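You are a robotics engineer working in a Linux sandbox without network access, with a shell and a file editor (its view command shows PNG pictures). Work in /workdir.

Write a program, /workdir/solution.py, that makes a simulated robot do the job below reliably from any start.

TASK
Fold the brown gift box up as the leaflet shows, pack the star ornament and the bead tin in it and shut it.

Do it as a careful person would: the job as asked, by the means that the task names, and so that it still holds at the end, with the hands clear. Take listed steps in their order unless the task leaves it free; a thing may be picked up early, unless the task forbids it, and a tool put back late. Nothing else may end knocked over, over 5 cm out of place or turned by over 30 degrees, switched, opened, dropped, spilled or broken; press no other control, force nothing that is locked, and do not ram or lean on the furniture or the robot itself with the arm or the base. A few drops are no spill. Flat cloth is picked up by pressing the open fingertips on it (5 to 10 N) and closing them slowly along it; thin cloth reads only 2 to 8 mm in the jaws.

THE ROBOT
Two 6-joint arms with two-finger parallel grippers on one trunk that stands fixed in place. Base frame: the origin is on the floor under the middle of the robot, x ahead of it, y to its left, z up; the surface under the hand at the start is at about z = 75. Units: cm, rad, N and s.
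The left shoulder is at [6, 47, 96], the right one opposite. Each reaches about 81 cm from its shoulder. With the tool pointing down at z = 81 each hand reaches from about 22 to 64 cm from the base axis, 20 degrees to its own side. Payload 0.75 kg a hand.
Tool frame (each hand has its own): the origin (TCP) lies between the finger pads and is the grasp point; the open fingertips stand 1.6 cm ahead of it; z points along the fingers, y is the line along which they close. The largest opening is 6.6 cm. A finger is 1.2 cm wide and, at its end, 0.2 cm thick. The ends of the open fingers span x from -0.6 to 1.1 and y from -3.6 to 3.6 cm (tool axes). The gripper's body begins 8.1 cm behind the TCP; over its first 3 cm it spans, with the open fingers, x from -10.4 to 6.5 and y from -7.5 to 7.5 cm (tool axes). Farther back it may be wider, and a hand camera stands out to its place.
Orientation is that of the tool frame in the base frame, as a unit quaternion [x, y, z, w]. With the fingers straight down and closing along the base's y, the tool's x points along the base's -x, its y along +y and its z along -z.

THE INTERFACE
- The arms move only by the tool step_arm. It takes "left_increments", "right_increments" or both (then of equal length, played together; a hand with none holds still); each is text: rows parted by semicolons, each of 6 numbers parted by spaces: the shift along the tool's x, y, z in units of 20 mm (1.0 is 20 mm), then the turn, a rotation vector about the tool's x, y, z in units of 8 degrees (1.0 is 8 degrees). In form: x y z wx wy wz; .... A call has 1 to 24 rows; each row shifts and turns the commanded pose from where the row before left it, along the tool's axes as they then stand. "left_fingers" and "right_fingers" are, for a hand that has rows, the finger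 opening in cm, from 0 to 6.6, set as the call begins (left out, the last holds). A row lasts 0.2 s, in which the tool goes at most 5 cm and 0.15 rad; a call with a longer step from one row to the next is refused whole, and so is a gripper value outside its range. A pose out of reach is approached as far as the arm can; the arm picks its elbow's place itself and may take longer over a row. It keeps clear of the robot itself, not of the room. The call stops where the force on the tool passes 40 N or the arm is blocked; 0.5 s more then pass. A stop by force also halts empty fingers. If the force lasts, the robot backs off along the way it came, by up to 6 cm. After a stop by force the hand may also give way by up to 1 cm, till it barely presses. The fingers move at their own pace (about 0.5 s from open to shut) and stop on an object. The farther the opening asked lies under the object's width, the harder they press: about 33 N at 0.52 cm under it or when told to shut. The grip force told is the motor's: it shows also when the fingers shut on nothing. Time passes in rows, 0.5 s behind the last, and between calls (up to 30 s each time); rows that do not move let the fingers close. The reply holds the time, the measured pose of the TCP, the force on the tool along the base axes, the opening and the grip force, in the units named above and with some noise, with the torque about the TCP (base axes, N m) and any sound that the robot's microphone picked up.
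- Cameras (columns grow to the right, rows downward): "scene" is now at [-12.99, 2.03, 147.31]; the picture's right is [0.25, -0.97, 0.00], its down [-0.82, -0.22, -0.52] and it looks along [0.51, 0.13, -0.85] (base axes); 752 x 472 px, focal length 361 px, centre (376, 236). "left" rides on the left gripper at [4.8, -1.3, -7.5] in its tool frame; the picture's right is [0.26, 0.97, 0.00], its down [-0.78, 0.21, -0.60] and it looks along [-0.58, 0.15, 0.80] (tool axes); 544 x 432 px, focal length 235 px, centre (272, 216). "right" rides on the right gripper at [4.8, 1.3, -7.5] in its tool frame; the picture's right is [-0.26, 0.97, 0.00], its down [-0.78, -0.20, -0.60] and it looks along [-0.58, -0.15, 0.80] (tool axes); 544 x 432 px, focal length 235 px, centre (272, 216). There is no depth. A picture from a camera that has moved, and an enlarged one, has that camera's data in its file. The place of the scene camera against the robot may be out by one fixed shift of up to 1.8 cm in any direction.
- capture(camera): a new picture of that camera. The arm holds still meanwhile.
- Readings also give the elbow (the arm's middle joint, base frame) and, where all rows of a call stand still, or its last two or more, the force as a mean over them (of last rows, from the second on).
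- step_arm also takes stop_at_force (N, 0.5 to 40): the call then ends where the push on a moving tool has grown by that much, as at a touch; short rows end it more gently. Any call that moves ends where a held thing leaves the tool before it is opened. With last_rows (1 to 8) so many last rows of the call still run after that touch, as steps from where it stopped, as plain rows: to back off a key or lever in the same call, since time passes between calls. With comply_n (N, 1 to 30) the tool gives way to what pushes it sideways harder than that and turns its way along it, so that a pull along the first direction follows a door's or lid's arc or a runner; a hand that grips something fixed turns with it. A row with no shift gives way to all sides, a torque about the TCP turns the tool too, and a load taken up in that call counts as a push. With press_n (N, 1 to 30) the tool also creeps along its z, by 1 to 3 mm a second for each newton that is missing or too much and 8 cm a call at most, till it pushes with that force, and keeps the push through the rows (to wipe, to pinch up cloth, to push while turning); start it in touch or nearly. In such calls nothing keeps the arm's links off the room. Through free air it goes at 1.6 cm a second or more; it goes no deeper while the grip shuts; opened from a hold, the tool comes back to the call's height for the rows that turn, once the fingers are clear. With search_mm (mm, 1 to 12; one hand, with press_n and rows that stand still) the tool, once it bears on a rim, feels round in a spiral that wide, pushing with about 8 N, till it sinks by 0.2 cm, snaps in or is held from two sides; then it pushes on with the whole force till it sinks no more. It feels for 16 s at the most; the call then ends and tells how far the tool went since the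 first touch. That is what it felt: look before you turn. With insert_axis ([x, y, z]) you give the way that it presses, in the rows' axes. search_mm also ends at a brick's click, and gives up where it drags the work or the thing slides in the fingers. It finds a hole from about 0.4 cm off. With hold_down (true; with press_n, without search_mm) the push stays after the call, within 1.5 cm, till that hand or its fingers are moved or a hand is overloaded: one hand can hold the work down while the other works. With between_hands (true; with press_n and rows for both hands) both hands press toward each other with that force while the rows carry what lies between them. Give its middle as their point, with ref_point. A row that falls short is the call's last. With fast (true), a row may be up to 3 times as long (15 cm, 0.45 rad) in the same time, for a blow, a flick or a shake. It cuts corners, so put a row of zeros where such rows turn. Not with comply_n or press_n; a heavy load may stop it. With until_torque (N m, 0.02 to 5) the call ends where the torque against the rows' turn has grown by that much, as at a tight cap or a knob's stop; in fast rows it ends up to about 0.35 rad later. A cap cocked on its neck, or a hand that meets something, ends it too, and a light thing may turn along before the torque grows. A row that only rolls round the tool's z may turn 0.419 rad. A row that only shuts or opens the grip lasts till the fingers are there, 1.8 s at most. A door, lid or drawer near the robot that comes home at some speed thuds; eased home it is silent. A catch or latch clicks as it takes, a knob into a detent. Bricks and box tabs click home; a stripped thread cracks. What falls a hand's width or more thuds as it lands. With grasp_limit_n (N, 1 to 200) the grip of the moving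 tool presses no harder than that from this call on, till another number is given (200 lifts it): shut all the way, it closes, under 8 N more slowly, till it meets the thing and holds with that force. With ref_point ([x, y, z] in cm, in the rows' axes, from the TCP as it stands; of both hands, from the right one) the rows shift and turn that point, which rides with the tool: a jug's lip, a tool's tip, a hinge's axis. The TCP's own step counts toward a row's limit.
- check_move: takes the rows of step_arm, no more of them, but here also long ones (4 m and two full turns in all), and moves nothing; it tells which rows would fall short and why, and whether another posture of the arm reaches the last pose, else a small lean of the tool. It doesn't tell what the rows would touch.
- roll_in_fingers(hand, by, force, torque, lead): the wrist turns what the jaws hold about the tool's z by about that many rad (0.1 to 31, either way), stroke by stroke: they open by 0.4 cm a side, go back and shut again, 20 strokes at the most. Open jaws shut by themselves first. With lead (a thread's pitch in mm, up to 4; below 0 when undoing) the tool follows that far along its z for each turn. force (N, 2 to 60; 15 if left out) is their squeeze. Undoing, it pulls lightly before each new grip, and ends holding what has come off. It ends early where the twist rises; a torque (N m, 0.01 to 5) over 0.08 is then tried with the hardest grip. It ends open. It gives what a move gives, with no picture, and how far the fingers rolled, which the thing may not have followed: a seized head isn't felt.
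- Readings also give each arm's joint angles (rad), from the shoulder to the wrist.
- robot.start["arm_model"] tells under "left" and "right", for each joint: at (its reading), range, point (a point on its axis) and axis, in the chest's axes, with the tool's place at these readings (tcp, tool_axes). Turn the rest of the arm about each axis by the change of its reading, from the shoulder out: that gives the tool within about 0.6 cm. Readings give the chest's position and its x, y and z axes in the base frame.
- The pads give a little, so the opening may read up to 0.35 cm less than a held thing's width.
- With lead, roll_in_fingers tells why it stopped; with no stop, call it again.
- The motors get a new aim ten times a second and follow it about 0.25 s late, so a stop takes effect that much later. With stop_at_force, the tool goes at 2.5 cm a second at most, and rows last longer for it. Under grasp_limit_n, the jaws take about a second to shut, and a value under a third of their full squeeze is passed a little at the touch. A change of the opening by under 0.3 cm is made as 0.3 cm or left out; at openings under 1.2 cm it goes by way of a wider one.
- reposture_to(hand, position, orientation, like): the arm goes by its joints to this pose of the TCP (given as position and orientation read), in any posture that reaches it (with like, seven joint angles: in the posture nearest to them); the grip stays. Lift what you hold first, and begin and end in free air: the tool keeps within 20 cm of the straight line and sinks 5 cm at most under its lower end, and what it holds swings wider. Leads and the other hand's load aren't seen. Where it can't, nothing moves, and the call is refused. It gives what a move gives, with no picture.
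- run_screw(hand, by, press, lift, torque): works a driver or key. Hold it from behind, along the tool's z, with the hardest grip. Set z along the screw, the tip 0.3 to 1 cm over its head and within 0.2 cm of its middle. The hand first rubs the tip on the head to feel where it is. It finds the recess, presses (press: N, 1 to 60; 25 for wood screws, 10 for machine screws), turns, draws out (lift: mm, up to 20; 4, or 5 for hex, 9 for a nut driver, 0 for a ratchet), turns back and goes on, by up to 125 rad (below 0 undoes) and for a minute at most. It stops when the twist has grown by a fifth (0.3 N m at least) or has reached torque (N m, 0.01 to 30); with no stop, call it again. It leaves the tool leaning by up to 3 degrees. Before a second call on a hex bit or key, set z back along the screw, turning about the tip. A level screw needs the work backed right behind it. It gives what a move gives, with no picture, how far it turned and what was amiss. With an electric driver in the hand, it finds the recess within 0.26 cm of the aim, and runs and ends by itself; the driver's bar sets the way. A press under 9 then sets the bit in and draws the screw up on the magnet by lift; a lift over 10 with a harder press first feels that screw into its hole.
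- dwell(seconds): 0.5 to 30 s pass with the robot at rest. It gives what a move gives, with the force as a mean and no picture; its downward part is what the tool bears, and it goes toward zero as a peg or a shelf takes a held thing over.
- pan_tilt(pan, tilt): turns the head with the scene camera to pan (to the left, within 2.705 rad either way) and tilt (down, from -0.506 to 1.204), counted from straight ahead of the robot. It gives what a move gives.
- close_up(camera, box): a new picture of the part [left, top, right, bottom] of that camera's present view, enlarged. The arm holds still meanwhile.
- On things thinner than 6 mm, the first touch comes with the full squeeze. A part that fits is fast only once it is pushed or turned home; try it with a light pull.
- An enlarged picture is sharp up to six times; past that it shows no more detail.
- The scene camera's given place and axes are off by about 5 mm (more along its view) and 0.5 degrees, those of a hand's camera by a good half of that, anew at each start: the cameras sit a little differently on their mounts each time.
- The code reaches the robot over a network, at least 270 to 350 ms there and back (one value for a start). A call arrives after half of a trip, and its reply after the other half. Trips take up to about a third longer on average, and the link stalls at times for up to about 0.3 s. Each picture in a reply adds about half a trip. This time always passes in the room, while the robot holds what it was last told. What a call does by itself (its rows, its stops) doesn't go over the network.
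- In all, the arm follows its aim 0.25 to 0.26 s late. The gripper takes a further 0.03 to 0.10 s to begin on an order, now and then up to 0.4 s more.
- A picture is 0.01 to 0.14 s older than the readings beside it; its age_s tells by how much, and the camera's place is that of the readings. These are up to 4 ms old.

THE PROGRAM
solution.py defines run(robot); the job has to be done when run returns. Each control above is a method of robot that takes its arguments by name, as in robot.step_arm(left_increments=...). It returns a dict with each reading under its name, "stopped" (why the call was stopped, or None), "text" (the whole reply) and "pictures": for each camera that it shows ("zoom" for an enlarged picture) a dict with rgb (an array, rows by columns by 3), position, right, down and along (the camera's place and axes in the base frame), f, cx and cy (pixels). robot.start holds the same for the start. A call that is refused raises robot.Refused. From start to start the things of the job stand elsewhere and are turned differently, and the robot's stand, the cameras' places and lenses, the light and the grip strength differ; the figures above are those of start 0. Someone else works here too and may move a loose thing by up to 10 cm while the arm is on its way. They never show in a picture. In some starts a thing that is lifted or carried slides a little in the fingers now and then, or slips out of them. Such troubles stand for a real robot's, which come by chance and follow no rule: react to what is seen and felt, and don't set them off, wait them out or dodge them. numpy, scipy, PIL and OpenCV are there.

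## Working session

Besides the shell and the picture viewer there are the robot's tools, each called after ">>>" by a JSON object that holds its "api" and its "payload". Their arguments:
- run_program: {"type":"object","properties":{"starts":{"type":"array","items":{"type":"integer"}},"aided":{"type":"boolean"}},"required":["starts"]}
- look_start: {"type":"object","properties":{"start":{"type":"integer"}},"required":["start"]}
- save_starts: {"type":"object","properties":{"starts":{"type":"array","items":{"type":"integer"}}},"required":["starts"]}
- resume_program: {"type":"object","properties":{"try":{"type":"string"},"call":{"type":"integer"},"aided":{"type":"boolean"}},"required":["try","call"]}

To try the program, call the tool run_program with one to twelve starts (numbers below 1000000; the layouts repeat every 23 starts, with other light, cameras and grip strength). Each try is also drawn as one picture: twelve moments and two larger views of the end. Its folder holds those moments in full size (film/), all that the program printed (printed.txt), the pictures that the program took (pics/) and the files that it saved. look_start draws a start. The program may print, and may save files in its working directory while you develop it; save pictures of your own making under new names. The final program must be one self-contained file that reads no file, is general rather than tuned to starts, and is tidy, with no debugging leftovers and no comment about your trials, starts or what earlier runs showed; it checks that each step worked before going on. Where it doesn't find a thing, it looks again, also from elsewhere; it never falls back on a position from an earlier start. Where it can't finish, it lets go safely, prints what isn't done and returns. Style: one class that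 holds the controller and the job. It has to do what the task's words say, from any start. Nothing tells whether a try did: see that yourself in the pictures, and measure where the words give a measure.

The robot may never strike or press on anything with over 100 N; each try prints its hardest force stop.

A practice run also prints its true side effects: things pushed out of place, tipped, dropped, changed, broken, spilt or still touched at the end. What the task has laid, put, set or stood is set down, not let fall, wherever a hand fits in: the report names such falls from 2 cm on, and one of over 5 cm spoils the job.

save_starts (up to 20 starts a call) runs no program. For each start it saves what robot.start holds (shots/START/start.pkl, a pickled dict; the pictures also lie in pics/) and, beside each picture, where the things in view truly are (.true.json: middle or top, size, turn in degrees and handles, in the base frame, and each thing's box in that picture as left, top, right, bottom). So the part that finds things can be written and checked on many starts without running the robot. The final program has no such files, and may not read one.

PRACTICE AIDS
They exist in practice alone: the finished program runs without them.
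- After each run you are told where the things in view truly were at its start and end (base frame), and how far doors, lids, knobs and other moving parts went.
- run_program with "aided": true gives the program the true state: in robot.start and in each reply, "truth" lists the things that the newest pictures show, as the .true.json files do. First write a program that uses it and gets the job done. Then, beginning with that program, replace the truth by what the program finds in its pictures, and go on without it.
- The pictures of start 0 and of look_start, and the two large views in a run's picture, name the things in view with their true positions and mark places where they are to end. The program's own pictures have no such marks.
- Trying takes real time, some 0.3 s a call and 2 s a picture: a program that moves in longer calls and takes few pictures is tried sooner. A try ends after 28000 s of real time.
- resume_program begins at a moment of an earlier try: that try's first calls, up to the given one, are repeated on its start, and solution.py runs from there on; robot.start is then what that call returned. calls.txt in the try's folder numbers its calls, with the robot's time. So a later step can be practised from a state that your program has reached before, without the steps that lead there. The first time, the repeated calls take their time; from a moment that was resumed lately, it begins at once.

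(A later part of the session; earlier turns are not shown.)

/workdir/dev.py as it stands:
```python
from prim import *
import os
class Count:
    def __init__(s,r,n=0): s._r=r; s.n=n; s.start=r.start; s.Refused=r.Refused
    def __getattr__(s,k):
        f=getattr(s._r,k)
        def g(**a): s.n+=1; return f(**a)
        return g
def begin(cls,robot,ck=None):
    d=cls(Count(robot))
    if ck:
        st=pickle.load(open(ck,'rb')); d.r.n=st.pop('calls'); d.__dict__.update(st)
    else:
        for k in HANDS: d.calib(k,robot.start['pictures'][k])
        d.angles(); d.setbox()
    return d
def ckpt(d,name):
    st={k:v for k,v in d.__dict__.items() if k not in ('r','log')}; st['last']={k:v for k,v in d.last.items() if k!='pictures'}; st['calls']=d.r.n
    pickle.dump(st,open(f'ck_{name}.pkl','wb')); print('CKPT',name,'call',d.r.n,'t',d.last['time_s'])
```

```bash
cd /workdir && cat job.py job3.py job4.py
```

```text
from dev import *
class J(Job):
    def carry(s,h,x,y,yaw,lift=.3):
        p,R=s.goal(h); A,a=s.B; N,n=BX.pose2(x,y,yaw); Q=N@A.T
        s.go(h,(p+UP*lift,R),(Q@(p-a)+n+UP*lift,Q@R),(Q@(p-a)+n,Q@R),step=1.5,turn=4); s.B=N,n
    def pinch(s,S,rho,press=20,tilt=-2.2,a=-.5):
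        h=S.h; t=np.radians(s.ang.get(S.name,0)); L=S.L*np.cos(t); w=min(6.6,L+.5-a); a=L+.5-w
        s.travel(h,S.at(a,3+S.L*np.sin(t),tilt,-w/2),f=6.6); s.locate(h)
        s.settle(h,S.at(a,1.1+S.L*np.sin(t),tilt,-w/2),f=w)
        s.go(h,S.at(a,.3,tilt,-w/2),S.at(a,.3,tilt,-w/2,press),step=.5)
        w2=w-.55; P=lambda r,F=press:S.at(a,.3+max(r,0)*.004,r,-w2/2,F)
        s.go(h,*[P(r) for r in np.r_[np.linspace(tilt,2,9),np.linspace(3,22,9),np.linspace(22,rho,6)[1:]]],f=0,grasp_limit_n=8 if t<.04 else 11); s.rec('rolled',h)
        w=min(6.6,max(s.opening(h)+.7,w)); s.go(h,S.at(a,.6,rho,-w/2),S.at(a,1.5,rho-8,-w/2),S.at(a,4,0,-w/2),f=w,free=True); s.rec('rest',h)
    def fold(s,name,hands,top,n,pose):
        for k in range(5):
            S=s.site(name,45,hands); h=S.h
            s.pinch(S,40)
            if s.ang[name]>13: break
        r=s.gather(S)-.15; print('r',r)
        if pose: s.carry(h,*pose)
        for k in range(n): s.go(h,*[S.bent(x,r) for x in np.r_[np.linspace(90,top,6),np.linspace(top,90,6)]])
        s.rec('bent',h)
        if pose: s.carry(h,*pose)
        s.go(h,S.at(.5,r,0,0),S.at(.6,8,0,0),f=3,free=True); s.rec('rest',h)
    def ear(s,name,h,e1,r=3.5,press=12,tilt=6):
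        gx=1 if name[-1]=='L' else -1; gy=1 if name[0]=='f' else -1
        side=np.radians(s.ang['side'+name[-1]]); H=np.array([gx*(7.65+4*np.cos(side)),gy*7.82,0]); U=np.array([0,gy,0.]); V=np.array([-gx,0,0.])
        E=lambda e:H+r*(U*np.cos(np.radians(e))+V*np.sin(np.radians(e)))
        A=E(s.ang[name]-16); T=E(e1); c=unit(T-A); P=A+6.6*c; w=max(1.2,np.linalg.norm(P-T)+.5)
        best=None
        for g in (1,-1):
            R=rot(np.cross(UP,c),tilt)@frame([0,0,-1],g*c)
            pose=lambda z,o,F=0,R=R,g=g:s.at(P+UP*z,R,[.38,g*o/2,1.6],(0,0,-F))
            m=s.margin(h,[pose(.3,6.6),pose(7,6.6),pose(.3,w)]); q=s.ik(h,*pose(.3,6.6)[:2])[0]
            if best is None or min(m,.2)-.05*abs(q[5])>best[0]: best=min(m,.2)-.05*abs(q[5]),pose,m
        pose=best[1]; print(name,'A',A,'P',P,'w',w,'margin',best[2])
        s.travel(h,pose(7,6.6),f=6.6,z=86); s.locate(h)
        s.settle(h,pose(1.2,6.6)); s.go(h,pose(.3,6.6),pose(.3,6.6,press),step=.6); s.rec('down',h)
        s.go(h,pose(.3,6.6,press),pose(.3,w,press),f=w,step=1,wait=1); s.rec('shut',h)
        s.go(h,pose(.3,6.6,press),f=6.6,step=1.5)
        s.go(h,pose(.6,6.6),pose(7,6.6),free=True); s.rec('rest',h)
from job2 import *
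class M(K):
    def absorb(s):
        a=super().absorb(); return a
    def tot(s,name): return s.ang['top']+s.ang['inner']+s.ang['front'] if name=='inner' else s.ang[name]
    def raise_(s,name,goal,hands=HANDS,rho=40):
        for k in range(5):
            if s.tot(name)>goal: return True
            S=s.site(name,rho,hands); s.clear(S.h); keep=s.ang[name]; s.ang[name]=s.tot(name); s.pinch(S,rho)
    def wall(s,c,r,x=0,z=0.):
        R,t=BX.frames((np.eye(3),np.zeros(3)),dict(front=c[0],top=c[1],inner=c[2]))['inner']; return R@[x,13.94+r,z]+t
    def frontup(s,h='left',r=3.2):
        c0=[s.ang[k] for k in ('front','top','inner')]; best=None
        for g,phi,x in itertools.product((1,-1),range(-30,31,10),(-1,0,1)):
            f=lambda c,r=r,F=(0,0,0),g=g,phi=phi,x=x:s.at(s.wall(c,r,x,.15),rot([1,0,0],max(sum(c),45)-90)@rot([0,1,0],phi)@frame(-UP,[0,g,0]),TIP,F)
            C=[(a,b,b) for a,b in ((0,22.5),(20,15),(40,10),(60,5),(75,2),(90,0))]
            m=s.margin(h,[f(c0,8),f(c0)]+[f(c) for c in C]); cost=abs(phi)/20+abs(x)/5+30*max(0,.12-m)+.3*abs(s.ik(h,*f(c0)[:2])[0][5])
            if best is None or cost<best[0]: best=cost,m,f,(g,phi,x)
        _,m,f,info=best; print('frontup',m,info)
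        s.holder(other(h),np.vstack([balls(h,f(c)) for c in C]),[(0,-11),(0,-16),(0,-22)],12)
        s.travel(h,f(c0,8),f=2.2,z=86); s.locate(h)
        s.settle(h,f(c0,5.8)); s.go(h,f(c0),step=1.5); s.grip(h,0,3,grasp_limit_n=200); s.rec('held',h)
        s.go(h,*[f(c,F=np.array([0,-np.sin(np.radians(c[0])),np.cos(np.radians(c[0]))])*c[0]/20) for c in C],step=1); s.r.dwell(seconds=3); s.rec('top',h)
        s.go(h,f((70,5,5)),f((52,8,8)),step=1); s.go(h,f((52,8,8)),f((52,8,8)),f((52,8,8),8),f=2.5,free=True); s.rec('rest',h)
    def roll(s,h='left',r=3.9):
        c0=[s.ang[k] for k in ('front','top','inner')]; best=None
        steps=[(c0,42,6.2,0,0),((70,12,12),35,6.2,2,0),((88,25,25),30,6.2,3,0),((90,36,36),27,6.2,3.5,1),((90,46,46),25,None,4,3),((90,55,55),20,None,4,3),((90,63,63),14,None,4,3),((90,71,71),8,None,4,3),((90,79,79),3,None,4,2),((90,90,90),0,None,4,0)]
        for g,phi,x in itertools.product((1,-1),range(-30,31,10),(-3,0,3)):
            def f(c,lean,w,Fy=0,Fz=0,off=(0,0,0),g=g,phi=phi,x=x):
                P=s.wall(c,r,x)+off
                if w is None: w=(8.3-P[1])/np.cos(np.radians(lean))
                return s.at(P,rot([1,0,0],-lean)@rot([0,1,0],phi)@frame(-UP,[0,g,0]),TIP-[0,g*w/2,0],(0,-Fy,-Fz)),w
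            P=[f(*k)[0] for k in steps]; m=s.margin(h,P); cost=abs(phi)/20+abs(x)/5+30*max(0,.12-m)+.3*abs(s.ik(h,*P[0][:2])[0][5])
            if best is None or cost<best[0]: best=cost,m,f,(g,phi,x)
        _,m,f,info=best; print('roll',m,info)
        s.travel(h,f(c0,42,6.2,off=(0,4,3))[0],f=6.2,z=88); s.locate(h)
        s.settle(h,f(c0,42,6.2,off=(0,1.5,-.5))[0])
        for k in steps[1:]:
            w,o=f(*k); s.go(h,w,f=o,step=1,turn=4,grasp_limit_n=200); s.rec('%s %.1f'%(k[0],o),h)
        s.grip(h,0,3); s.rec('shut',h)
        s.go(h,f(*steps[-1][:3])[0],f=2.5,wait=2); s.lift(h,6); s.rec('rest',h)
from job3 import *
RECT={n:(p['poly'].min(0),p['poly'].max(0)) for n,p in BX.PANELS.items()}
def clearance(b,F,skip=()):
    m=99
    for n,(R,t) in F.items():
        if n in skip or (R[2,2]>.99 and t[2]<75.5 and t[2]>74.5): continue
        q=(b[:,:3]-t)@R; lo,hi=RECT[n]; d=np.c_[q[:,:2]-np.clip(q[:,:2],lo,hi),q[:,2]-.15]
        m=min(m,(np.linalg.norm(d,axis=1)-b[:,3]-.15).min())
    return m
class N(M):
    def holder(s,h,avoid,spots,F=8):
        best=None; Fr=BX.frames(s.B,s.ang)
        for i,(x,y) in enumerate(spots):
            p=s.W([x,y,.3]); d=unit((arm.SH[h]-p)*[1,1,0])
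            for lean,turn,yaw in itertools.product((0,15,25,35),(-50,-25,0,25,50),range(0,360,45)):
                if lean==0 and turn: continue
                e=rot(UP,turn)@d; R=rot(np.cross(UP,e),lean)@frame(-UP,rot(UP,yaw)@e); w=(p-R@TIP,R)
                m=s.margin(h,[w,(w[0]+4*UP,R)])
                if m<0: continue
                b=balls(h,w); low=(b[:11,2]-b[:11,3]).min()-75; c=clearance(b,Fr)
                cost=(y<-8)*5+i*.3+lean/40+30*max(0,.15-m)+.2*abs(s.ik(h,*w)[0][5])+max(0,3-gap(b,avoid))+max(0,4-low)+2*max(0,1.2-c)
                if best is None or cost<best[0]: best=cost,w,(x,y,lean,turn,yaw,m,gap(b,avoid),low,c)
        print('holder',h,np.array(best[2])); p,R=best[1]
        s.travel(h,(p+7*UP,R),f=0,z=88); s.locate(h)
        s.go(h,(p+.6*UP,R),(p,R),(p,R,(0,0,-F)),step=1.5)
    def frontup(s,pose,h='left',r=3.2,tot=106,up=48):
        c0=[s.ang[k] for k in ('front','top','inner')]; best=None; B0=s.B
        A=[(0,t,a-t) for a,t in zip(np.linspace(45,tot,5),(8,14,18,19,19))]; B=[(a,15,tot-15-a) for a in np.linspace(0,up,5)[1:]]; C=A+B
        for g,phi,x in itertools.product((1,-1),range(-30,31,5),(-1,0,1)):
            f=lambda c,r=r,F=(0,0,0),g=g,phi=phi,x=x:s.at(s.wall(c,r,x,.15),rot([1,0,0],max(sum(c),45)-90)@rot([0,1,0],phi)@frame(-UP,[0,g,0]),TIP,F)
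            s.B=B0; P=[f(c0,8),f(c0),f(A[0]),f(A[1]),f(A[2])]; s.B=BX.pose2(*pose); Q=[f(c) for c in C[2:]]
            m=s.margin(h,P+Q); cost=abs(phi)/20+abs(x)/5+30*max(0,.12-m)+.3*abs(s.ik(h,*P[0][:2])[0][5])
            if best is None or cost<best[0]: best=cost,m,f,(g,phi,x),Q
        _,m,f,info,Q=best; print('frontup',m,info); s.B=B0
        s.travel(h,f(c0,8),f=2.2,z=86); s.locate(h)
        s.settle(h,f(c0,5.8)); s.go(h,f(c0),step=1.5); s.grip(h,0,3,grasp_limit_n=200); s.rec('held',h)
        s.go(h,*[f(c) for c in A[:3]],step=1); s.carry(h,*pose,lift=.1); s.rec('carried',h)
        s.go(h,*[f(c,F=(0,0,-3)) for c in A[3:]],step=1)
        s.holder(other(h),np.vstack([balls(h,w) for w in Q+[s.at([0,7.8,2],DOWN,TIP)]]),[(0,0),(0,-2),(0,-4),(0,-11)],12); s.rec('curled',h)
        s.go(h,*[f(c,F=np.array([0,-np.sin(np.radians(c[0])),np.cos(np.radians(c[0]))])*5) for c in B],step=1); s.r.dwell(seconds=2.5); s.rec('top',h)
        e=(24,10,46); s.go(h,f(e),step=1); s.go(h,f(e),f(e),f(e,8),f=2.5,free=True); s.rec('rest',h)
    def roll(s,stage,h='left',r=3.7):
        c0=[s.ang[k] for k in ('front','top','inner')]; best=None; a0,t0,i0=c0
        steps=[((50,t0,i0),45,5.6,0,0),((66,t0+2,58),42,5.6,1,0),((80,t0+3,64),34,5.6,1,1),((85,t0+5,78),24,5.6,0,2),((86,t0+7,95),15,5.4,0,4),((86,t0+8,112),9,None,0,4),((87,t0+10,128),4,None,0,3),((88,t0+14,140),0,None,0,2),((89,55,118),0,None,0,2),((90,90,90),0,None,0,0)]
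        for g,phi,x in itertools.product((1,-1),range(-30,31,10),(-3,0,3)):
            tool=lambda lean,g=g,phi=phi:rot([1,0,0],-lean)@rot([0,1,0],phi)@frame(-UP,[0,g,0])
            def f(c,lean,w,Fy=0,Fz=0,off=(0,0,0),g=g,tool=tool,x=x):
                P=s.wall(c,r,x)+off
                if w is None:
                    l=np.radians(lean); a=np.radians(c[0]); u=np.array([np.cos(l),-np.sin(l)]); n=np.array([np.sin(a),-np.cos(a)]); top=[8.15,.15]+5.11*np.array([np.cos(a),np.sin(a)])+.15*n
                    w=min(6.2,(top-P[1:])@n/(n@u)) if lean<90-c[0] else (top-P[1:])@u
                return s.at(P,tool(lean),TIP-[0,g*w/2,0],(0,-Fy,-Fz)),w
            def e(a,F=0,d=0,tool=tool,x=x):
                u=np.array([0,np.cos(np.radians(a)),np.sin(np.radians(a))]); n=np.array([0,u[2],-u[1]])
                return s.at([x,8.15,.15]+(4.4+d)*u+.25*n,tool(45),TIP,-F*n)
            P=[e(12,0,3),e(12),e(50),e(86)]+[f(*k)[0] for k in steps]; m=s.margin(h,P); cost=abs(phi)/20+abs(x)/5+30*max(0,.12-m)+.3*abs(s.ik(h,*P[0][:2])[0][5])
            if best is None or cost<best[0]: best=cost,m,f,e,(g,phi,x)
        _,m,f,e,info=best; print('roll',m,info)
        if stage==1:
            b=max(a0-8,9); p,R,_=e(b,0,4.5)
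            s.travel(h,(p+3*UP,R),f=0,z=86); s.locate(h); s.settle(h,e(b,0,3.5),e(b,0,1.5)); s.go(h,e(b))
            s.go(h,*[e(a,F) for a,F in zip(np.linspace(a0,86,8),(1,4,5,5,5,5,5,5))],step=1); s.r.dwell(seconds=3); s.rec('up',h)
            s.go(h,e(70,3),e(55),e(40),e(40,0,3.5),free=True); s.rec('rest',h); return
        s.settle(h,f(*steps[0],off=(0,1.5,0))[0],f=5.6)
        for k in steps:
            w,o=f(*k); s.go(h,w,f=o,step=1,turn=4,grasp_limit_n=200); s.rec('%s %.1f'%(np.round(k[0]),o),h)
        s.grip(h,0,3); s.rec('shut',h)
        s.go(h,f(*steps[-1][:3])[0],f=2.5,wait=2); s.lift(h,9); s.rec('rest',h)
    def ear2(s,name,h,f,top,hold=4,sa=86):
        s.travel(h,f(s.ang[name],-3),f=2.5,z=86); s.locate(h); e0=s.ang[name]
        s.settle(h,f(e0,-.7)); s.go(h,f(e0),step=1.5); s.grip(h,0,3,grasp_limit_n=200)
        s.go(h,*[f(e,sa=sa) for e in np.linspace(e0,top,12)]); s.r.dwell(seconds=hold)
        s.go(h,*[f(e,sa=sa) for e in np.linspace(top,88,6)]); s.go(h,f(86,sa=84),f(86,sa=84),f(86,-3,sa=84),f=2.5,free=True); s.rec('rest',h)
    def overside(s,name,top=147,press=16,r=4.2,hold=4):
        gx=1 if name[-1]=='L' else -1; best=None; a0=s.ang[name]
        for h,g,pos,phi in itertools.product(HANDS,(1,-1),(-5,0,5),range(-35,36,7)):
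            z=(-gx*np.cos(np.radians(phi)),np.sin(np.radians(phi)))
            f=lambda a,r=r,F=0,g=g,pos=pos,z=z:s.on(name,{name:a},(gx*(7.65+r),pos),z,g,(0,0,-F),{name:min(a,133)})
            m=s.margin(h,[f(a0,7)]+[f(a) for a in np.linspace(a0,top,9)]); cost=abs(phi)/20+abs(pos)/12+30*max(0,.12-m)+.3*abs(s.ik(h,*f(90)[:2])[0][5])
            if best is None or cost<best[0]: best=cost,m,h,f,(g,pos,phi)
        _,m,h,f,info=best; print(name,h,m,info)
        s.clear(h); s.travel(h,f(a0,8),f=2.5,z=88); s.locate(h); a0=s.ang[name]
        s.settle(h,f(a0,5.8)); s.go(h,f(a0),step=1.5); s.grip(h,0,3,grasp_limit_n=200)
        s.go(h,*[f(a) for a in np.linspace(a0,130,7)],f(138,F=8),f(top,F=press),wait=2); s.rec('top',h)
        s.go(h,f(138,F=8),*[f(a) for a in np.linspace(130,95,5)]); s.r.dwell(seconds=hold)
        s.go(h,f(87)); s.go(h,f(86),f(86),f(86,8),f=2.5,free=True); s.rec('rest',h)
    def upright(s,h='right',F=14):
        def spots(ang,k):
            Fr=BX.frames((np.eye(3),np.zeros(3)),ang)
            return [Fr['bear'+n][0]@[g*(11.55+k[i]),-13.52+1.92*k[i],.15]+Fr['bear'+n][1] for i,(n,g) in enumerate((('L',1),('R',-1)))]
        def fit():
            k=np.zeros(2)
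            for it in range(6): k=np.clip(k+(3.4-np.abs(np.array(spots(s.ang,k))[:,0]))/2,0,1)
            return k
        def pose(side,g,lean,dz=0,F=0):
            a,b=spots({**s.ang,**({} if side is None else dict(sideL=side,sideR=side))},fit()); u=unit(a-b)
            return s.at((a+b)/2+dz*UP,rot(u,lean)@frame(-UP,g*u),TIP,(0,0,-F)),np.linalg.norm(a-b)-.2
        best=None; left=balls('left',s.at([0,7.8,1.6],DOWN,TIP))
        for g,lean in itertools.product((1,-1),(0,5,10,15,20)):
            w=pose(90,g,lean)[0]; m=s.margin(h,[w,pose(None,g,lean,4)[0]]); c=gap(balls(h,w),left); cost=lean/20+30*max(0,.12-m)+max(0,3-c)
            if best is None or cost<best[0]: best=cost,g,lean,m,c
        _,g,lean,m,c=best; print('upright',best,fit())
        s.travel(h,pose(None,g,lean,4)[0],f=6.6,z=86); s.locate(h,'up0'); s.settle(h,pose(None,g,lean,.8)[0]); s.rec('over',h)
        p,R,_=pose(None,g,lean)[0]; D=lambda dz,F:(p-dz*UP,R,(0,0,-F))
        s.go(h,D(0,0),D(0,F),step=.4,wait=1); s.rec('on',h)
        a=(s.ang['sideL']+s.ang['sideR'])/2; n=int(np.ceil((92-a)/3))
        for k in range(1,n+1):
            t=np.radians(92-a)*k/n; s.go(h,D(4.6*t,F),f=6.6-2*4.6*t,wait=1,grasp_limit_n=7); s.rec('close %d'%k,h)
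```

```bash
cd /workdir && cat job5.py job6.py; sed -n 1,156p lib2.py
```

```text
from job4 import *
def ballsv(h,p,R):
    c=p[...,None,:]+BODY[:,:3]@np.swapaxes(R,-1,-2); q=ikv(h,p,R)[0]; a=q[...,1]+arm.CRANK
    e=arm.SH[h]+arm.UPPER*np.stack([np.sin(a)*np.cos(q[...,0]),np.sin(a)*np.sin(q[...,0]),np.cos(a)],-1)
    fore=c[...,10:11,:]+(e[...,None,:]-c[...,10:11,:])*np.array([.2,.4,.6,.8,1])[:,None]
    return np.concatenate([c,fore],-2)
RAD=np.r_[BODY[:,3],[3.8]*5]
class O(N):
    def presses(s,h,spots):
        L=[(P,lean,turn,yaw) for P in spots for lean in (0,15,25,35,45) for turn in range(0,360 if lean else 1,30) for yaw in range(0,360,45)]
        R=np.array([s.B[0]@rot(rot(UP,t)@[1,0,0],l)@frame(-UP,rot(UP,y)@[0,1,0]) for _,l,t,y in L]); p=np.array([s.W(k[0]) for k in L])-R@TIP
        m=marginv(h,np.stack([p,p+3*UP],1)-s.cal(h)[1],np.stack([R,R],1)); ok=m>.08
        return [k for k,o in zip(L,ok) if o],p[ok],R[ok],m[ok]
    def roll2(s,h='left',r=3.7):
        c0=[s.ang[k] for k in ('front','top','inner')]; best=None; a0,t0,i0=c0; o=other(h)
        steps=[((50,t0,i0),45,5.6,0,0),((68,t0+2,58),42,5.6,1,0),((82,t0+3,64),34,5.6,1,1),((87,t0+5,78),24,5.6,0,2),((88,t0+7,95),15,5.4,0,3),((88,t0+8,112),9,None,0,3),((88,t0+10,128),4,None,0,3),((89,t0+14,138),0,None,0,2),((90,35,130),0,None,0,2),((90,55,125),0,None,0,0)]
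        L,pp,RR,mm=s.presses(o,[(x,7.65,5.8) for x in (-6,-4,4,6)]); C=np.stack([ballsv(o,pp+k*UP,RR) for k in (0,2.5)],1).reshape(len(L),-1,3); rad=np.tile(RAD,2)
        base=np.array([k[1]/30 for k in L])+30*np.maximum(0,.15-mm)+.1*np.abs(ikv(o,pp,RR)[0][:,5]); hold=balls(o,s.goal(o))
        for g,phi,x in itertools.product((1,-1),range(-30,31,10),(-5,-2.5,0,2.5,5)):
            tool=lambda lean,g=g,phi=phi:rot([1,0,0],-lean)@rot([0,1,0],phi)@frame(-UP,[0,g,0])
            def f(c,lean,w,Fy=0,Fz=0,off=(0,0,0),g=g,tool=tool,x=x):
                P=s.wall(c,r,x)+off
                if w is None:
                    l=np.radians(lean); a=np.radians(c[0]); u=np.array([np.cos(l),-np.sin(l)]); n=np.array([np.sin(a),-np.cos(a)]); top=[8.15,.15]+5.11*np.array([np.cos(a),np.sin(a)])+.15*n
                    w=min(6.2,(top-P[1:])@n/(n@u)) if lean<90-c[0] else (top-P[1:])@u
                return s.at(P,tool(lean),TIP-[0,g*w/2,0],(0,-Fy,-Fz)),w
            P=[f(*k)[0] for k in steps]; m=s.margin(h,P)
            if m<0: continue
            b=balls(h,P[-1]); G=(np.linalg.norm(C[:,:,None]-b[:,:3],axis=-1)-rad[:,None]-b[:,3]).min((1,2)); c=base+2*np.maximum(0,2.5-G); i=c.argmin()
            cost=c[i]+abs(phi)/30+30*max(0,.12-m)+.1*abs(s.ik(h,*P[0][:2])[0][5])+2*max(0,2.5-gap(b,hold))
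            if best is None or cost<best[0]: best=cost,m,f,(g,phi,x,L[i],G[i],mm[i],gap(b,hold)),pp[i],RR[i]
        _,m,f,info,p,R=best; print('roll',m,info)
        s.travel(h,f(*steps[0],off=(0,2.5,.5))[0],f=5.6,z=84); s.locate(h); s.settle(h,f(*steps[0],off=(0,1.2,0))[0])
        for k in steps:
            w,u=f(*k); s.go(h,w,f=u,step=1,turn=4,grasp_limit_n=200); s.rec('%s %.1f'%(np.round(k[0]),u),h)
        s.grip(h,0,3); s.rec('shut',h); ckpt(s,'shut')
        q,Q=s.goal(o); s.go(o,(q,Q),(q+3*UP,Q),free=True); s.rec('free',h)
        s.travel(o,(p+2.5*UP-6*s.V([0,1,0]),R),f=0,z=85); s.go(o,(p+2.5*UP,R),free=True); s.locate(o,'pr'); s.settle(o,(p+.7*UP,R)); s.rec('over',o); ckpt(s,'over')
        for F in (8,14,20,25): s.go(o,(p-.02*F*UP,R,(0,0,-F)),wait=1); s.rec('F%d'%F,o)
        s.grip(h,1.5,3); s.rec('eased',o); s.grip(h,0,3); s.rec('shut',o)
        s.go(o,(p,R),(p+3*UP,R),free=True); s.rec('up',o)
        s.grip(h,3,3); s.rec('open',o)
from job5 import *
class P6(O):
    fixed=False
    def setbox(s):
        if not s.fixed: super().setbox()
    def choose(s,tag,h,options,make,avoid=None):
        best=None
        for k in itertools.product(*options):
            f,P,cost=make(*k); m=s.margin(h,P)
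            if m<-.3: continue
            q6=np.array([s.ik(h,*w[:2])[0][5] for w in P])
            if len(P)>1 and np.abs(np.diff(q6)).max()>2.5: m=-1
            G=9 if avoid is None else gap(np.vstack([balls(h,w) for w in P]),avoid)
            if os.environ.get('V'): print(k,'%.2f %.1f %.1f'%(m,G,cost),np.abs(q6).max())
            c=cost+30*max(0,.15-m)+.1*np.abs(q6).max()+2*max(0,2.5-G)
            if best is None or c<best[0]: best=c,f,k,m,G,cost
        print(tag,h,best[2],'margin %.2f gap %.1f cost %.1f'%best[3:]); return best[1]
    def click(s,h='left',o='right'):
        p,R=s.goal(o); p=p-.7*UP; q,Q=s.goal(h)
        s.go(o,(p,R),(p-.4*UP,R,(0,0,-15)),wait=1)
        s.go(h,(q-.3*UP,Q,(0,0,-6)),f=0,grasp_limit_n=11,wait=4)
        for F in (22,30): s.go(o,(p-.4*UP,R,(0,0,-F)),wait=4)
        s.go(o,(p,R),(p+3*UP,R),free=True); s.go(h,(q-.3*UP,Q),f=2,wait=1); s.rec('clicked',o)
    def holdfront(s,x=0,h='left'):
        def make(g,phi,x):
            f=lambda z,F=0:s.at([x,7.82,z],rot([0,1,0],phi)@frame(-UP,[0,g,0]),TIP,(0,0,-F))
            return f,[f(8),f(2)],abs(phi)/20+abs(x)/5+abs(s.ik(h,*f(2)[:2])[0][5]-s.q[h][5])/3
        f=s.choose('hold',h,((1,-1),range(-30,31,10),(-3,0,3)),make)
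        s.lift(h,6,f=2.5); s.go(h,f(8),free=True); s.locate(h); s.settle(h,f(6.2)); s.go(h,f(2),step=1.5); s.grip(h,0,3,grasp_limit_n=200); s.rec('front held',h)
    def backup(s,tilt=25,h='right',o='left',r=1.8):
        A,a=s.B; q,Q=s.goal(o); e=s.W([0,8.3,0])
        def tilted(t): T=rot(A[:,0],-t); return (T@A,T@(a-e)+e),(T@(q-e)+e,T@Q)
        path=[(tilt*(1-k),47*k-2,0) for k in np.linspace(0,1,9)]; more=[(0,60,0),(0,75,0),(0,91,3)]; lid=[(0,75,22),(0,56,45)]
        def make(g,phi,x):
            def f(t,b,l,r=r):
                s.B=tilted(t)[0]; w=s.on('flap',dict(back=b,lid=l,flap=0),(x,-28.5-r),(np.sin(np.radians(phi)),np.cos(np.radians(phi))),g); s.B=A,a; return w
            return f,[f(*path[0],7)]+[f(*k) for k in path[::2]+more+lid],abs(phi)/20+abs(x)/5
        f=s.choose('backup',h,((1,-1),range(-30,31,10),(-3,0,3)),make,balls(o,(q,Q)))
        s.travel(h,f(*path[0],9),f=6.4,z=98); s.fixed=True
        s.go(o,*[tilted(t)[1] for t in np.linspace(0,tilt,6)],turn=4); s.B=tilted(tilt)[0]; s.rec('tilted',h); s.B=A,a
        s.go(h,f(*path[0],5.5),f(*path[0]),step=1.5); s.grip(h,0,3,grasp_limit_n=200); s.rec('held',h); assert s.opening(h)>.1
        s.move({h:[f(*k) for k in path],o:[tilted(k[0])[1] for k in path]},step=9,turn=20); s.fixed=False; s.rec('down',h)
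        s.go(h,*[f(*k) for k in more],step=2.5); s.r.dwell(seconds=3); s.rec('top',h)
        s.go(h,*[f(*k) for k in lid],step=2.5); s.r.dwell(seconds=2); s.rec('lid',h); s.go(h,f(0,52,19),step=2.5); s.go(h,f(0,52,19),f(0,52,19),f(0,52,19,8),f=3.5,free=True); s.rec('rest',h)
    def wing(s,name,top=147,h='right',r=3.,depth=1.8):
        gx=1 if name[-1]=='L' else -1
        def make(g,psi):
            z=(-gx*np.sin(np.radians(psi)),np.cos(np.radians(psi)))
            f=lambda w,d=depth:s.on(name,{name:w},(gx*(7.18+r)+z[0]*(d-depth),-26.6+depth+z[1]*(d-depth)),z,g)
            c=clearance(balls(h,f(top))[:13],BX.frames(s.B,s.ang),(name,))
            return f,[f(0,-3)]+[f(w) for w in np.linspace(0,top,7)]+[f(86,-3)],psi/30+3*max(0,.3-c)
        f=s.choose(name,h,((1,-1),(0,8,16,24,32)),make,balls(other(h),s.goal(other(h))))
        s.travel(h,f(s.ang[name],-3),f=3,z=100); s.locate(h,name); e0=s.ang[name]
        s.settle(h,f(e0,-.7)); s.go(h,f(e0),step=1.5); s.grip(h,0,3,grasp_limit_n=200); s.rec('held',h)
        g=f; B=s.B; keep=dict(s.ang)
        s.go(h,*[f(e) for e in np.linspace(e0,top,12)]); s.r.dwell(seconds=4); s.rec('top',h); s.B=B; s.ang.update(keep)
        s.go(h,*[f(e) for e in np.linspace(top,88,6)]); s.go(h,f(86),f(86),f(86,-3),f=2.5,free=True); s.rec('rest',h)
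    def flap(s,top=110,h='right',r=1.8):
        b0,l0,f0=s.ang['back'],s.ang['lid'],s.ang['flap']
        path=[(b0,l0,f0),(b0-5,l0-5,30),(b0-12,l0-12,60),(35,3,85),(33,0,top)]; back=[(35,3,85),(45,10,68),(58,22,64),(52,19,64)]
        def make(g,phi,x):
            f=lambda b,l,a,r=r:s.on('flap',dict(back=b,lid=l,flap=a),(x,-28.5-r),(np.sin(np.radians(phi)),np.cos(np.radians(phi))),g)
            return f,[f(*path[0],7)]+[f(*k) for k in path+back]+[f(*back[-1],7)],abs(phi)/20+abs(x)/5
        f=s.choose('flap',h,((1,-1),range(-40,41,10),(-3,0,3)),make,balls(other(h),s.goal(other(h))))
        s.travel(h,f(*path[0],7),f=3,z=102); s.locate(h,'flap')
        s.settle(h,f(*path[0],5)); s.go(h,f(*path[0]),step=1.5); s.grip(h,0,3,grasp_limit_n=200); s.rec('held',h)
        s.go(h,*[f(*k) for k in path],step=2); s.r.dwell(seconds=4); s.rec('top',h)
        s.go(h,*[f(*k) for k in back],step=2); s.go(h,f(*back[-1]),f(*back[-1]),f(*back[-1],7),f=3,free=True); s.rec('rest',h)
import numpy as np, cv2, pickle
from scipy.spatial.transform import Rotation as Rot
from scipy.optimize import least_squares
import arm, box as BX
from tools.tips import corners
from lib import unit, rot, frame, rv
np.set_printoptions(precision=2,suppress=True,linewidth=200)
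HANDS=('left','right')
KP=np.array([95,230,180,55,80,20.])*100
UP=np.array([0,0,1.])
def exp(w): return Rot.from_rotvec(w).as_matrix()
class Short(Exception): pass
class Dev:
    def __init__(s,robot):
        s.r=robot; s.last=robot.start
        s.cmd={h:s.read(h) for h in HANDS}; s.q={h:s.joints(h) for h in HANDS}
        s.dir={h:np.zeros(6) for h in HANDS}; s.bias={h:np.zeros(6) for h in HANDS}
        s.load={h:np.zeros(3) for h in HANDS}
        s.x=np.zeros(44); s.P=np.diag(np.r_[np.tile(np.r_[.012,.01,.01,.04,.03,.03,.35,.35,.3,.008,.008,.008],2),np.full(20,1e-4)]**2); s.mount={}; s.ang={}; s.truth={}; s.log=[]
    def read(s,h): return np.array(s.last[h+'_position'],float), Rot.from_quat(s.last[h+'_orientation']).as_matrix()
    def joints(s,h): return arm.ik(h,*s.read(h))[0]
    def force(s,h): return np.array(s.last[h+'_ft_force'])
    def opening(s,h): return s.last[h+'_opening']
    def cal(s,h): i=12*HANDS.index(h); return s.x[i:i+6],s.x[i+6:i+9],s.x[i+9:i+12]
    def fk(s,h,q): dq,t,_=s.cal(h); p,R=arm.fk(h,q+dq); return p+t,R
    def ik(s,h,p,R): dq,t,_=s.cal(h); q,slack=arm.ik(h,p-t,R); return q-dq,slack-0*UP[0]
    def true(s,h): return s.fk(h,s.joints(h))
    def goal(s,h): return s.fk(h,s.q[h])
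    def band(s,h,q):
        p,R=arm.fk(h,q); return np.array([4,.25*np.hypot(*(p-arm.SH[h])[:2]),7.5,3,2,6])*1e-3
    def plan(s,h,way,step,turn):
        """way: list of (p,R[,F]) true poses -> list of (q,F)"""
        out=[]; p0,R0=s.goal(h); F0=s.load[h]; q0=s.q[h]
        for w in way:
            p,R=np.asarray(w[0],float),w[1]; F=np.asarray(w[2],float) if len(w)>2 else np.zeros(3)
            a=rv(R0.T@R); n=max(1,int(np.ceil(max(np.linalg.norm(p-p0)/step,np.degrees(np.linalg.norm(a))/turn,np.linalg.norm(F-F0)/6)-.05)))
            for k in range(1,n+1):
                f=k/n; q,slack=s.ik(h,p0+(p-p0)*f,R0@exp(a*f))
                if slack<.3 or q[2]<.2 or q[4]<.25 or (q<arm.LIMITS[:,0]+.03).any() or (q>arm.LIMITS[:,1]-.03).any() or np.abs(q-q0).max()>1: raise Short(f'{h} {q} slack {slack} p {p}')
                out.append((q,F0+(F-F0)*f)); q0=q
            p0,R0,F0=p,R,F
        return out
    def commands(s,h,plan):
        out=[]
        for q,F in plan:
            d=q-s.q[h]; tau=arm.jac(h,q)[:3].T@F/KP; b=s.band(h,q)
            s.dir[h]=np.clip(s.dir[h]+d/.002,-1,1); s.q[h]=q; s.load[h]=F
            w=np.clip(np.abs(tau)/b,0,1)
            pose=arm.fk(h,q-s.bias[h]+tau+b*(s.dir[h]*(1-w*(np.abs(d)<.002))))
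            out.append(pose)
        return out
    def send(s,paths,fingers,**kw):
        n=max(len(v) for v in paths.values()); fine={h:[] for h in paths}; prev=dict(s.cmd)
        for i in range(n):
            nxt={h:v[min(i,len(v)-1)] for h,v in paths.items()}; w={h:rv(prev[h][1].T@nxt[h][1]) for h in paths}
            m=max(int(max(np.linalg.norm(nxt[h][0]-prev[h][0])/4.9,np.linalg.norm(w[h])/.147))+1 for h in paths)
            for h in paths: fine[h]+=[(prev[h][0]+(nxt[h][0]-prev[h][0])*k/m,prev[h][1]@exp(w[h]*k/m)) for k in range(1,m+1)]
            prev=nxt
        paths=fine; n=max(len(v) for v in paths.values())
        for i in range(0,n,24):
            a=dict(kw)
            for h,v in paths.items():
                rows=[]
                for q,Q in (v+[v[-1]]*n)[i:min(n,i+24)]:
                    p,R=s.cmd[h]; rows.append(' '.join('%.5f'%x for x in np.r_[R.T@(q-p)/2,np.degrees(rv(R.T@Q))/8])); s.cmd[h]=q,Q
                a[h+'_increments']=';'.join(rows)
                if fingers.get(h) is not None: a[h+'_fingers']=float(np.clip(fingers[h],0,6.6))
            s.last=s.r.step_arm(**a)
            for h,v in paths.items(): s.log.append((h,[arm.ik(h,*w)[0] for w in (v+[v[-1]]*n)[i:min(n,i+24)]],s.joints(h),s.load[h].copy(),s.q[h].copy(),s.bias[h].copy()))
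            pickle.dump(s.log,open('moves.pkl','wb'))
            extra=[l for l in s.last['text'].split('\n') if not l.startswith(('time_s','left_','right_','chest','head pan','left joints','right joints','stops so far'))]
            if extra: print('TEXT',extra)
            if s.last['stopped'] or 'out of reach' in s.last['text']:
                for h in paths: s.cmd[h]=s.read(h); s.q[h]=s.joints(h); s.dir[h]*=0; s.load[h]=np.zeros(3)
                return False
        return True
    def move(s,ways,fingers={},step=3.,turn=6.5,free=False,wait=0,**kw):
        q0={h:s.q[h] for h in ways}
        plans={h:s.plan(h,w,step,turn) for h,w in ways.items()}
        ok=s.send({h:s.commands(h,p+[p[-1]]*wait) for h,p in plans.items()},fingers,**kw)
        if ok and free:
            for h in ways: s.bias[h]=np.clip(s.bias[h]+.4*np.clip(s.joints(h)-s.q[h],-.02,.02)*(np.abs(s.q[h]-q0[h])>.01),-.04,.04)
        return ok
    def go(s,h,*way,f=None,**kw): return s.move({h:way},{h:f},**kw)
    def grip(s,h,f,rows=3,**kw): return s.send({h:[s.cmd[h]]*rows},{h:f},**kw)
    def miss(s,h,tip=(0,0,1.6)):
        p,R=s.read(h); q,Q=arm.fk(h,s.q[h]); return p+R@tip-q-Q@tip
    def settle(s,h,*way,tol=.15,**kw):
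        s.go(h,*way,free=True,**kw)
        for k in range(3):
            if np.linalg.norm(s.miss(h))<tol: break
            e=s.joints(h)-s.q[h]; s.dir[h]=np.where(np.abs(e)>.002,-np.sign(e),s.dir[h]); keep=s.bias[h]; s.bias[h]=keep+.8*e; s.go(h,way[-1]); s.bias[h]=keep+.3*e
    # ---- vision
    def pic(s,cam,name=None,box=None):
        r=s.r.capture(camera=cam) if box is None else s.r.close_up(camera=cam,box=[int(b) for b in box])
        p=r['pictures'][cam if box is None else 'zoom']; s.last=dict(s.last,**{k:v for k,v in r.items() if k!='pictures'})
        if 'truth' in r: s.truth={t['name'].replace('brown gift box','').strip() or 'box':t for t in r['truth']}
        if name: cv2.imwrite(name+'.png',p['rgb'][...,::-1])
        return p
    def calib(s,h,c):
        g=1 if h=='right' else -1
        right=np.array([-.2565*g,.9665,0]); along=unit([-.5765,-.153*g,.8027]); right=unit(right-along*(right@along))
        cam=dict(position=np.array([4.82,1.29*g,-7.45]),right=right,along=along,down=np.cross(along,right),f=c['f'],cx=c['cx'],cy=c['cy'])
        u=corners(c,h)
        if h=='left': u[:,0]=543-u[:,0]
        P=np.array([(.9,-3.33*g,1.6),(-.15,-3.33*g,1.6),(.92,3.33*g,1.6),(-.15,3.33*g,1.6)])
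        r=least_squares(lambda t:(BX.proj(dict(cam,position=t),P)-u).ravel(),cam['position'],loss='soft_l1')
        cam['position']=r.x; s.mount[h]=cam
    def handpic(s,h,name=None):
        c=s.pic(h,name); c=dict(c,hand=h,q=s.joints(h))
        dark=(cv2.GaussianBlur(c['rgb'],(0,0),1).max(2)<55).astype(np.uint8)
        c['mask']=cv2.dilate(cv2.morphologyEx(dark,cv2.MORPH_OPEN,np.ones((13,13))),np.ones((9,9))).astype('f')
        return BX.prep(c)
    def place(s,c):
        h=c['hand']; p,R=s.fk(h,c['q']); m=s.mount[h]; Q=R@exp(s.cal(h)[2])
        return dict(c,position=p+R@m['position'],right=Q@m['right'],down=Q@m['down'],along=Q@m['along'],tool=R)
    N={'right side':'sideR','left side':'sideL','right front ear':'fearR','left front ear':'fearL','right back ear':'bearR','left back ear':'bearL','front wall':'front','wall top':'top','inner wall':'inner','back wall':'back','lid':'lid','lid flap':'flap','right lid wing':'wingR','left lid wing':'wingL'}
    def absorb(s):
        a={s.N[k]:t['now'] for k,t in s.truth.items() if k in s.N}; s.ang.update(a); return a
    def setbox(s):
        t=s.truth['box']; s.B=BX.pose2(*t['centre'][:2],t['yaw']-180)
    def angles(s,tag='',cam='scene',name=None):
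        s.pic(cam,name); a=s.absorb(); b=s.truth.get('box',{})
        print(tag,'box',b.get('centre'),b.get('yaw'),b.get('tilt'),{k:v for k,v in a.items() if abs(v)>1})
    def locate(s,h,name=None,reaches=(25,14,8,5,3)):
        """aided: box and angles from truth, arm calibration from picture"""
        c=s.handpic(h); s.absorb()
        if 'box' in s.truth: s.setbox()
        F=BX.frames(s.B,s.ang); i0=12*HANDS.index(h); idx=np.arange(i0,i0+12)
        x0=s.x[idx].copy(); P0=s.P[np.ix_(idx,idx)]+np.diag(np.r_[np.full(6,.001),np.full(3,.06),np.full(3,.001)]**2); I0=np.linalg.inv(P0)
        for reach in reaches:
            M=BX.match(F,s.place(c),reach)
            W=np.vstack([L@F[n][0].T+F[n][1] for n,L,*_ in M]); N=np.vstack([m[2] for m in M]); U=np.vstack([m[3] for m in M])
            for it in range(2):
                k=s.place(c); r=((BX.proj(k,W)-U)*N).sum(1); d=W-k['position']; z=d@k['along']
                g=(N[:,:1]*k['right']+N[:,1:]*k['down']); G=k['f']/z[:,None]*(g-k['along']*((g*d).sum(1)/z)[:,None])
                dq,t,_=s.cal(h); _,_,Pj,Aj=arm.fk(h,c['q']+dq,True)
                J=-np.c_[np.stack([(G*np.cross(a,W-p-t)).sum(1) for p,a in zip(Pj,Aj)],1),G,np.stack([(G*np.cross(a,d)).sum(1) for a in k['tool'].T],1)]
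                w=1/(1+(r/max(.6,reach/4))**2)/9
                H=J.T@(J*w[:,None])+I0; s.x[idx]-=np.linalg.solve(H,J.T@(w*r)+I0@(s.x[idx]-x0))
        s.P[np.ix_(idx,idx)]=np.linalg.inv(H)
        if name: cv2.imwrite(name+'.png',BX.draw(F,s.place(c))[...,::-1])
        return len(r),int((np.abs(r)<1).sum())
    def rec(s,tag,h):
        c=s.handpic(h); a=s.absorb(); b=s.truth.get('box',{})
        if b: s.setbox()
        print(tag,'box',b.get('centre'),b.get('yaw'),b.get('tilt'),' '.join('%s=%.0f'%(k,a[k]) for k in BX.PANELS if abs(a.get(k,0))>1),'op',s.opening(h),s.last[h+'_grasp_force'],'miss',s.B[0].T@s.miss(h))
        s.n=getattr(s,'n',0)+1; k=s.place(c)
        cv2.imwrite('r%02d.png'%s.n,c['rgb'][...,::-1])
        pickle.dump(dict(cam={a:k[a] for a in ('position','right','down','along','f','cx','cy','hand','q')},op=s.opening(h),ang=dict(s.ang),B=s.B,truth=s.truth,tag=tag,x=s.x.copy(),mount=s.mount[h]),open('r%02d.pkl'%s.n,'wb'))
    def W(s,p): return s.B[0]@np.asarray(p,float)+s.B[1]
    def V(s,v): return s.B[0]@np.asarray(v,float)
    def at(s,pB,RB,tip,F=(0,0,0)):
        R=s.B[0]@RB; return s.W(pB)-R@np.asarray(tip,float),R,s.V(F)
    def tipB(s,h,tip):
        p,R=s.true(h); return s.B[0].T@(p+R@np.asarray(tip)-s.B[1])
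```

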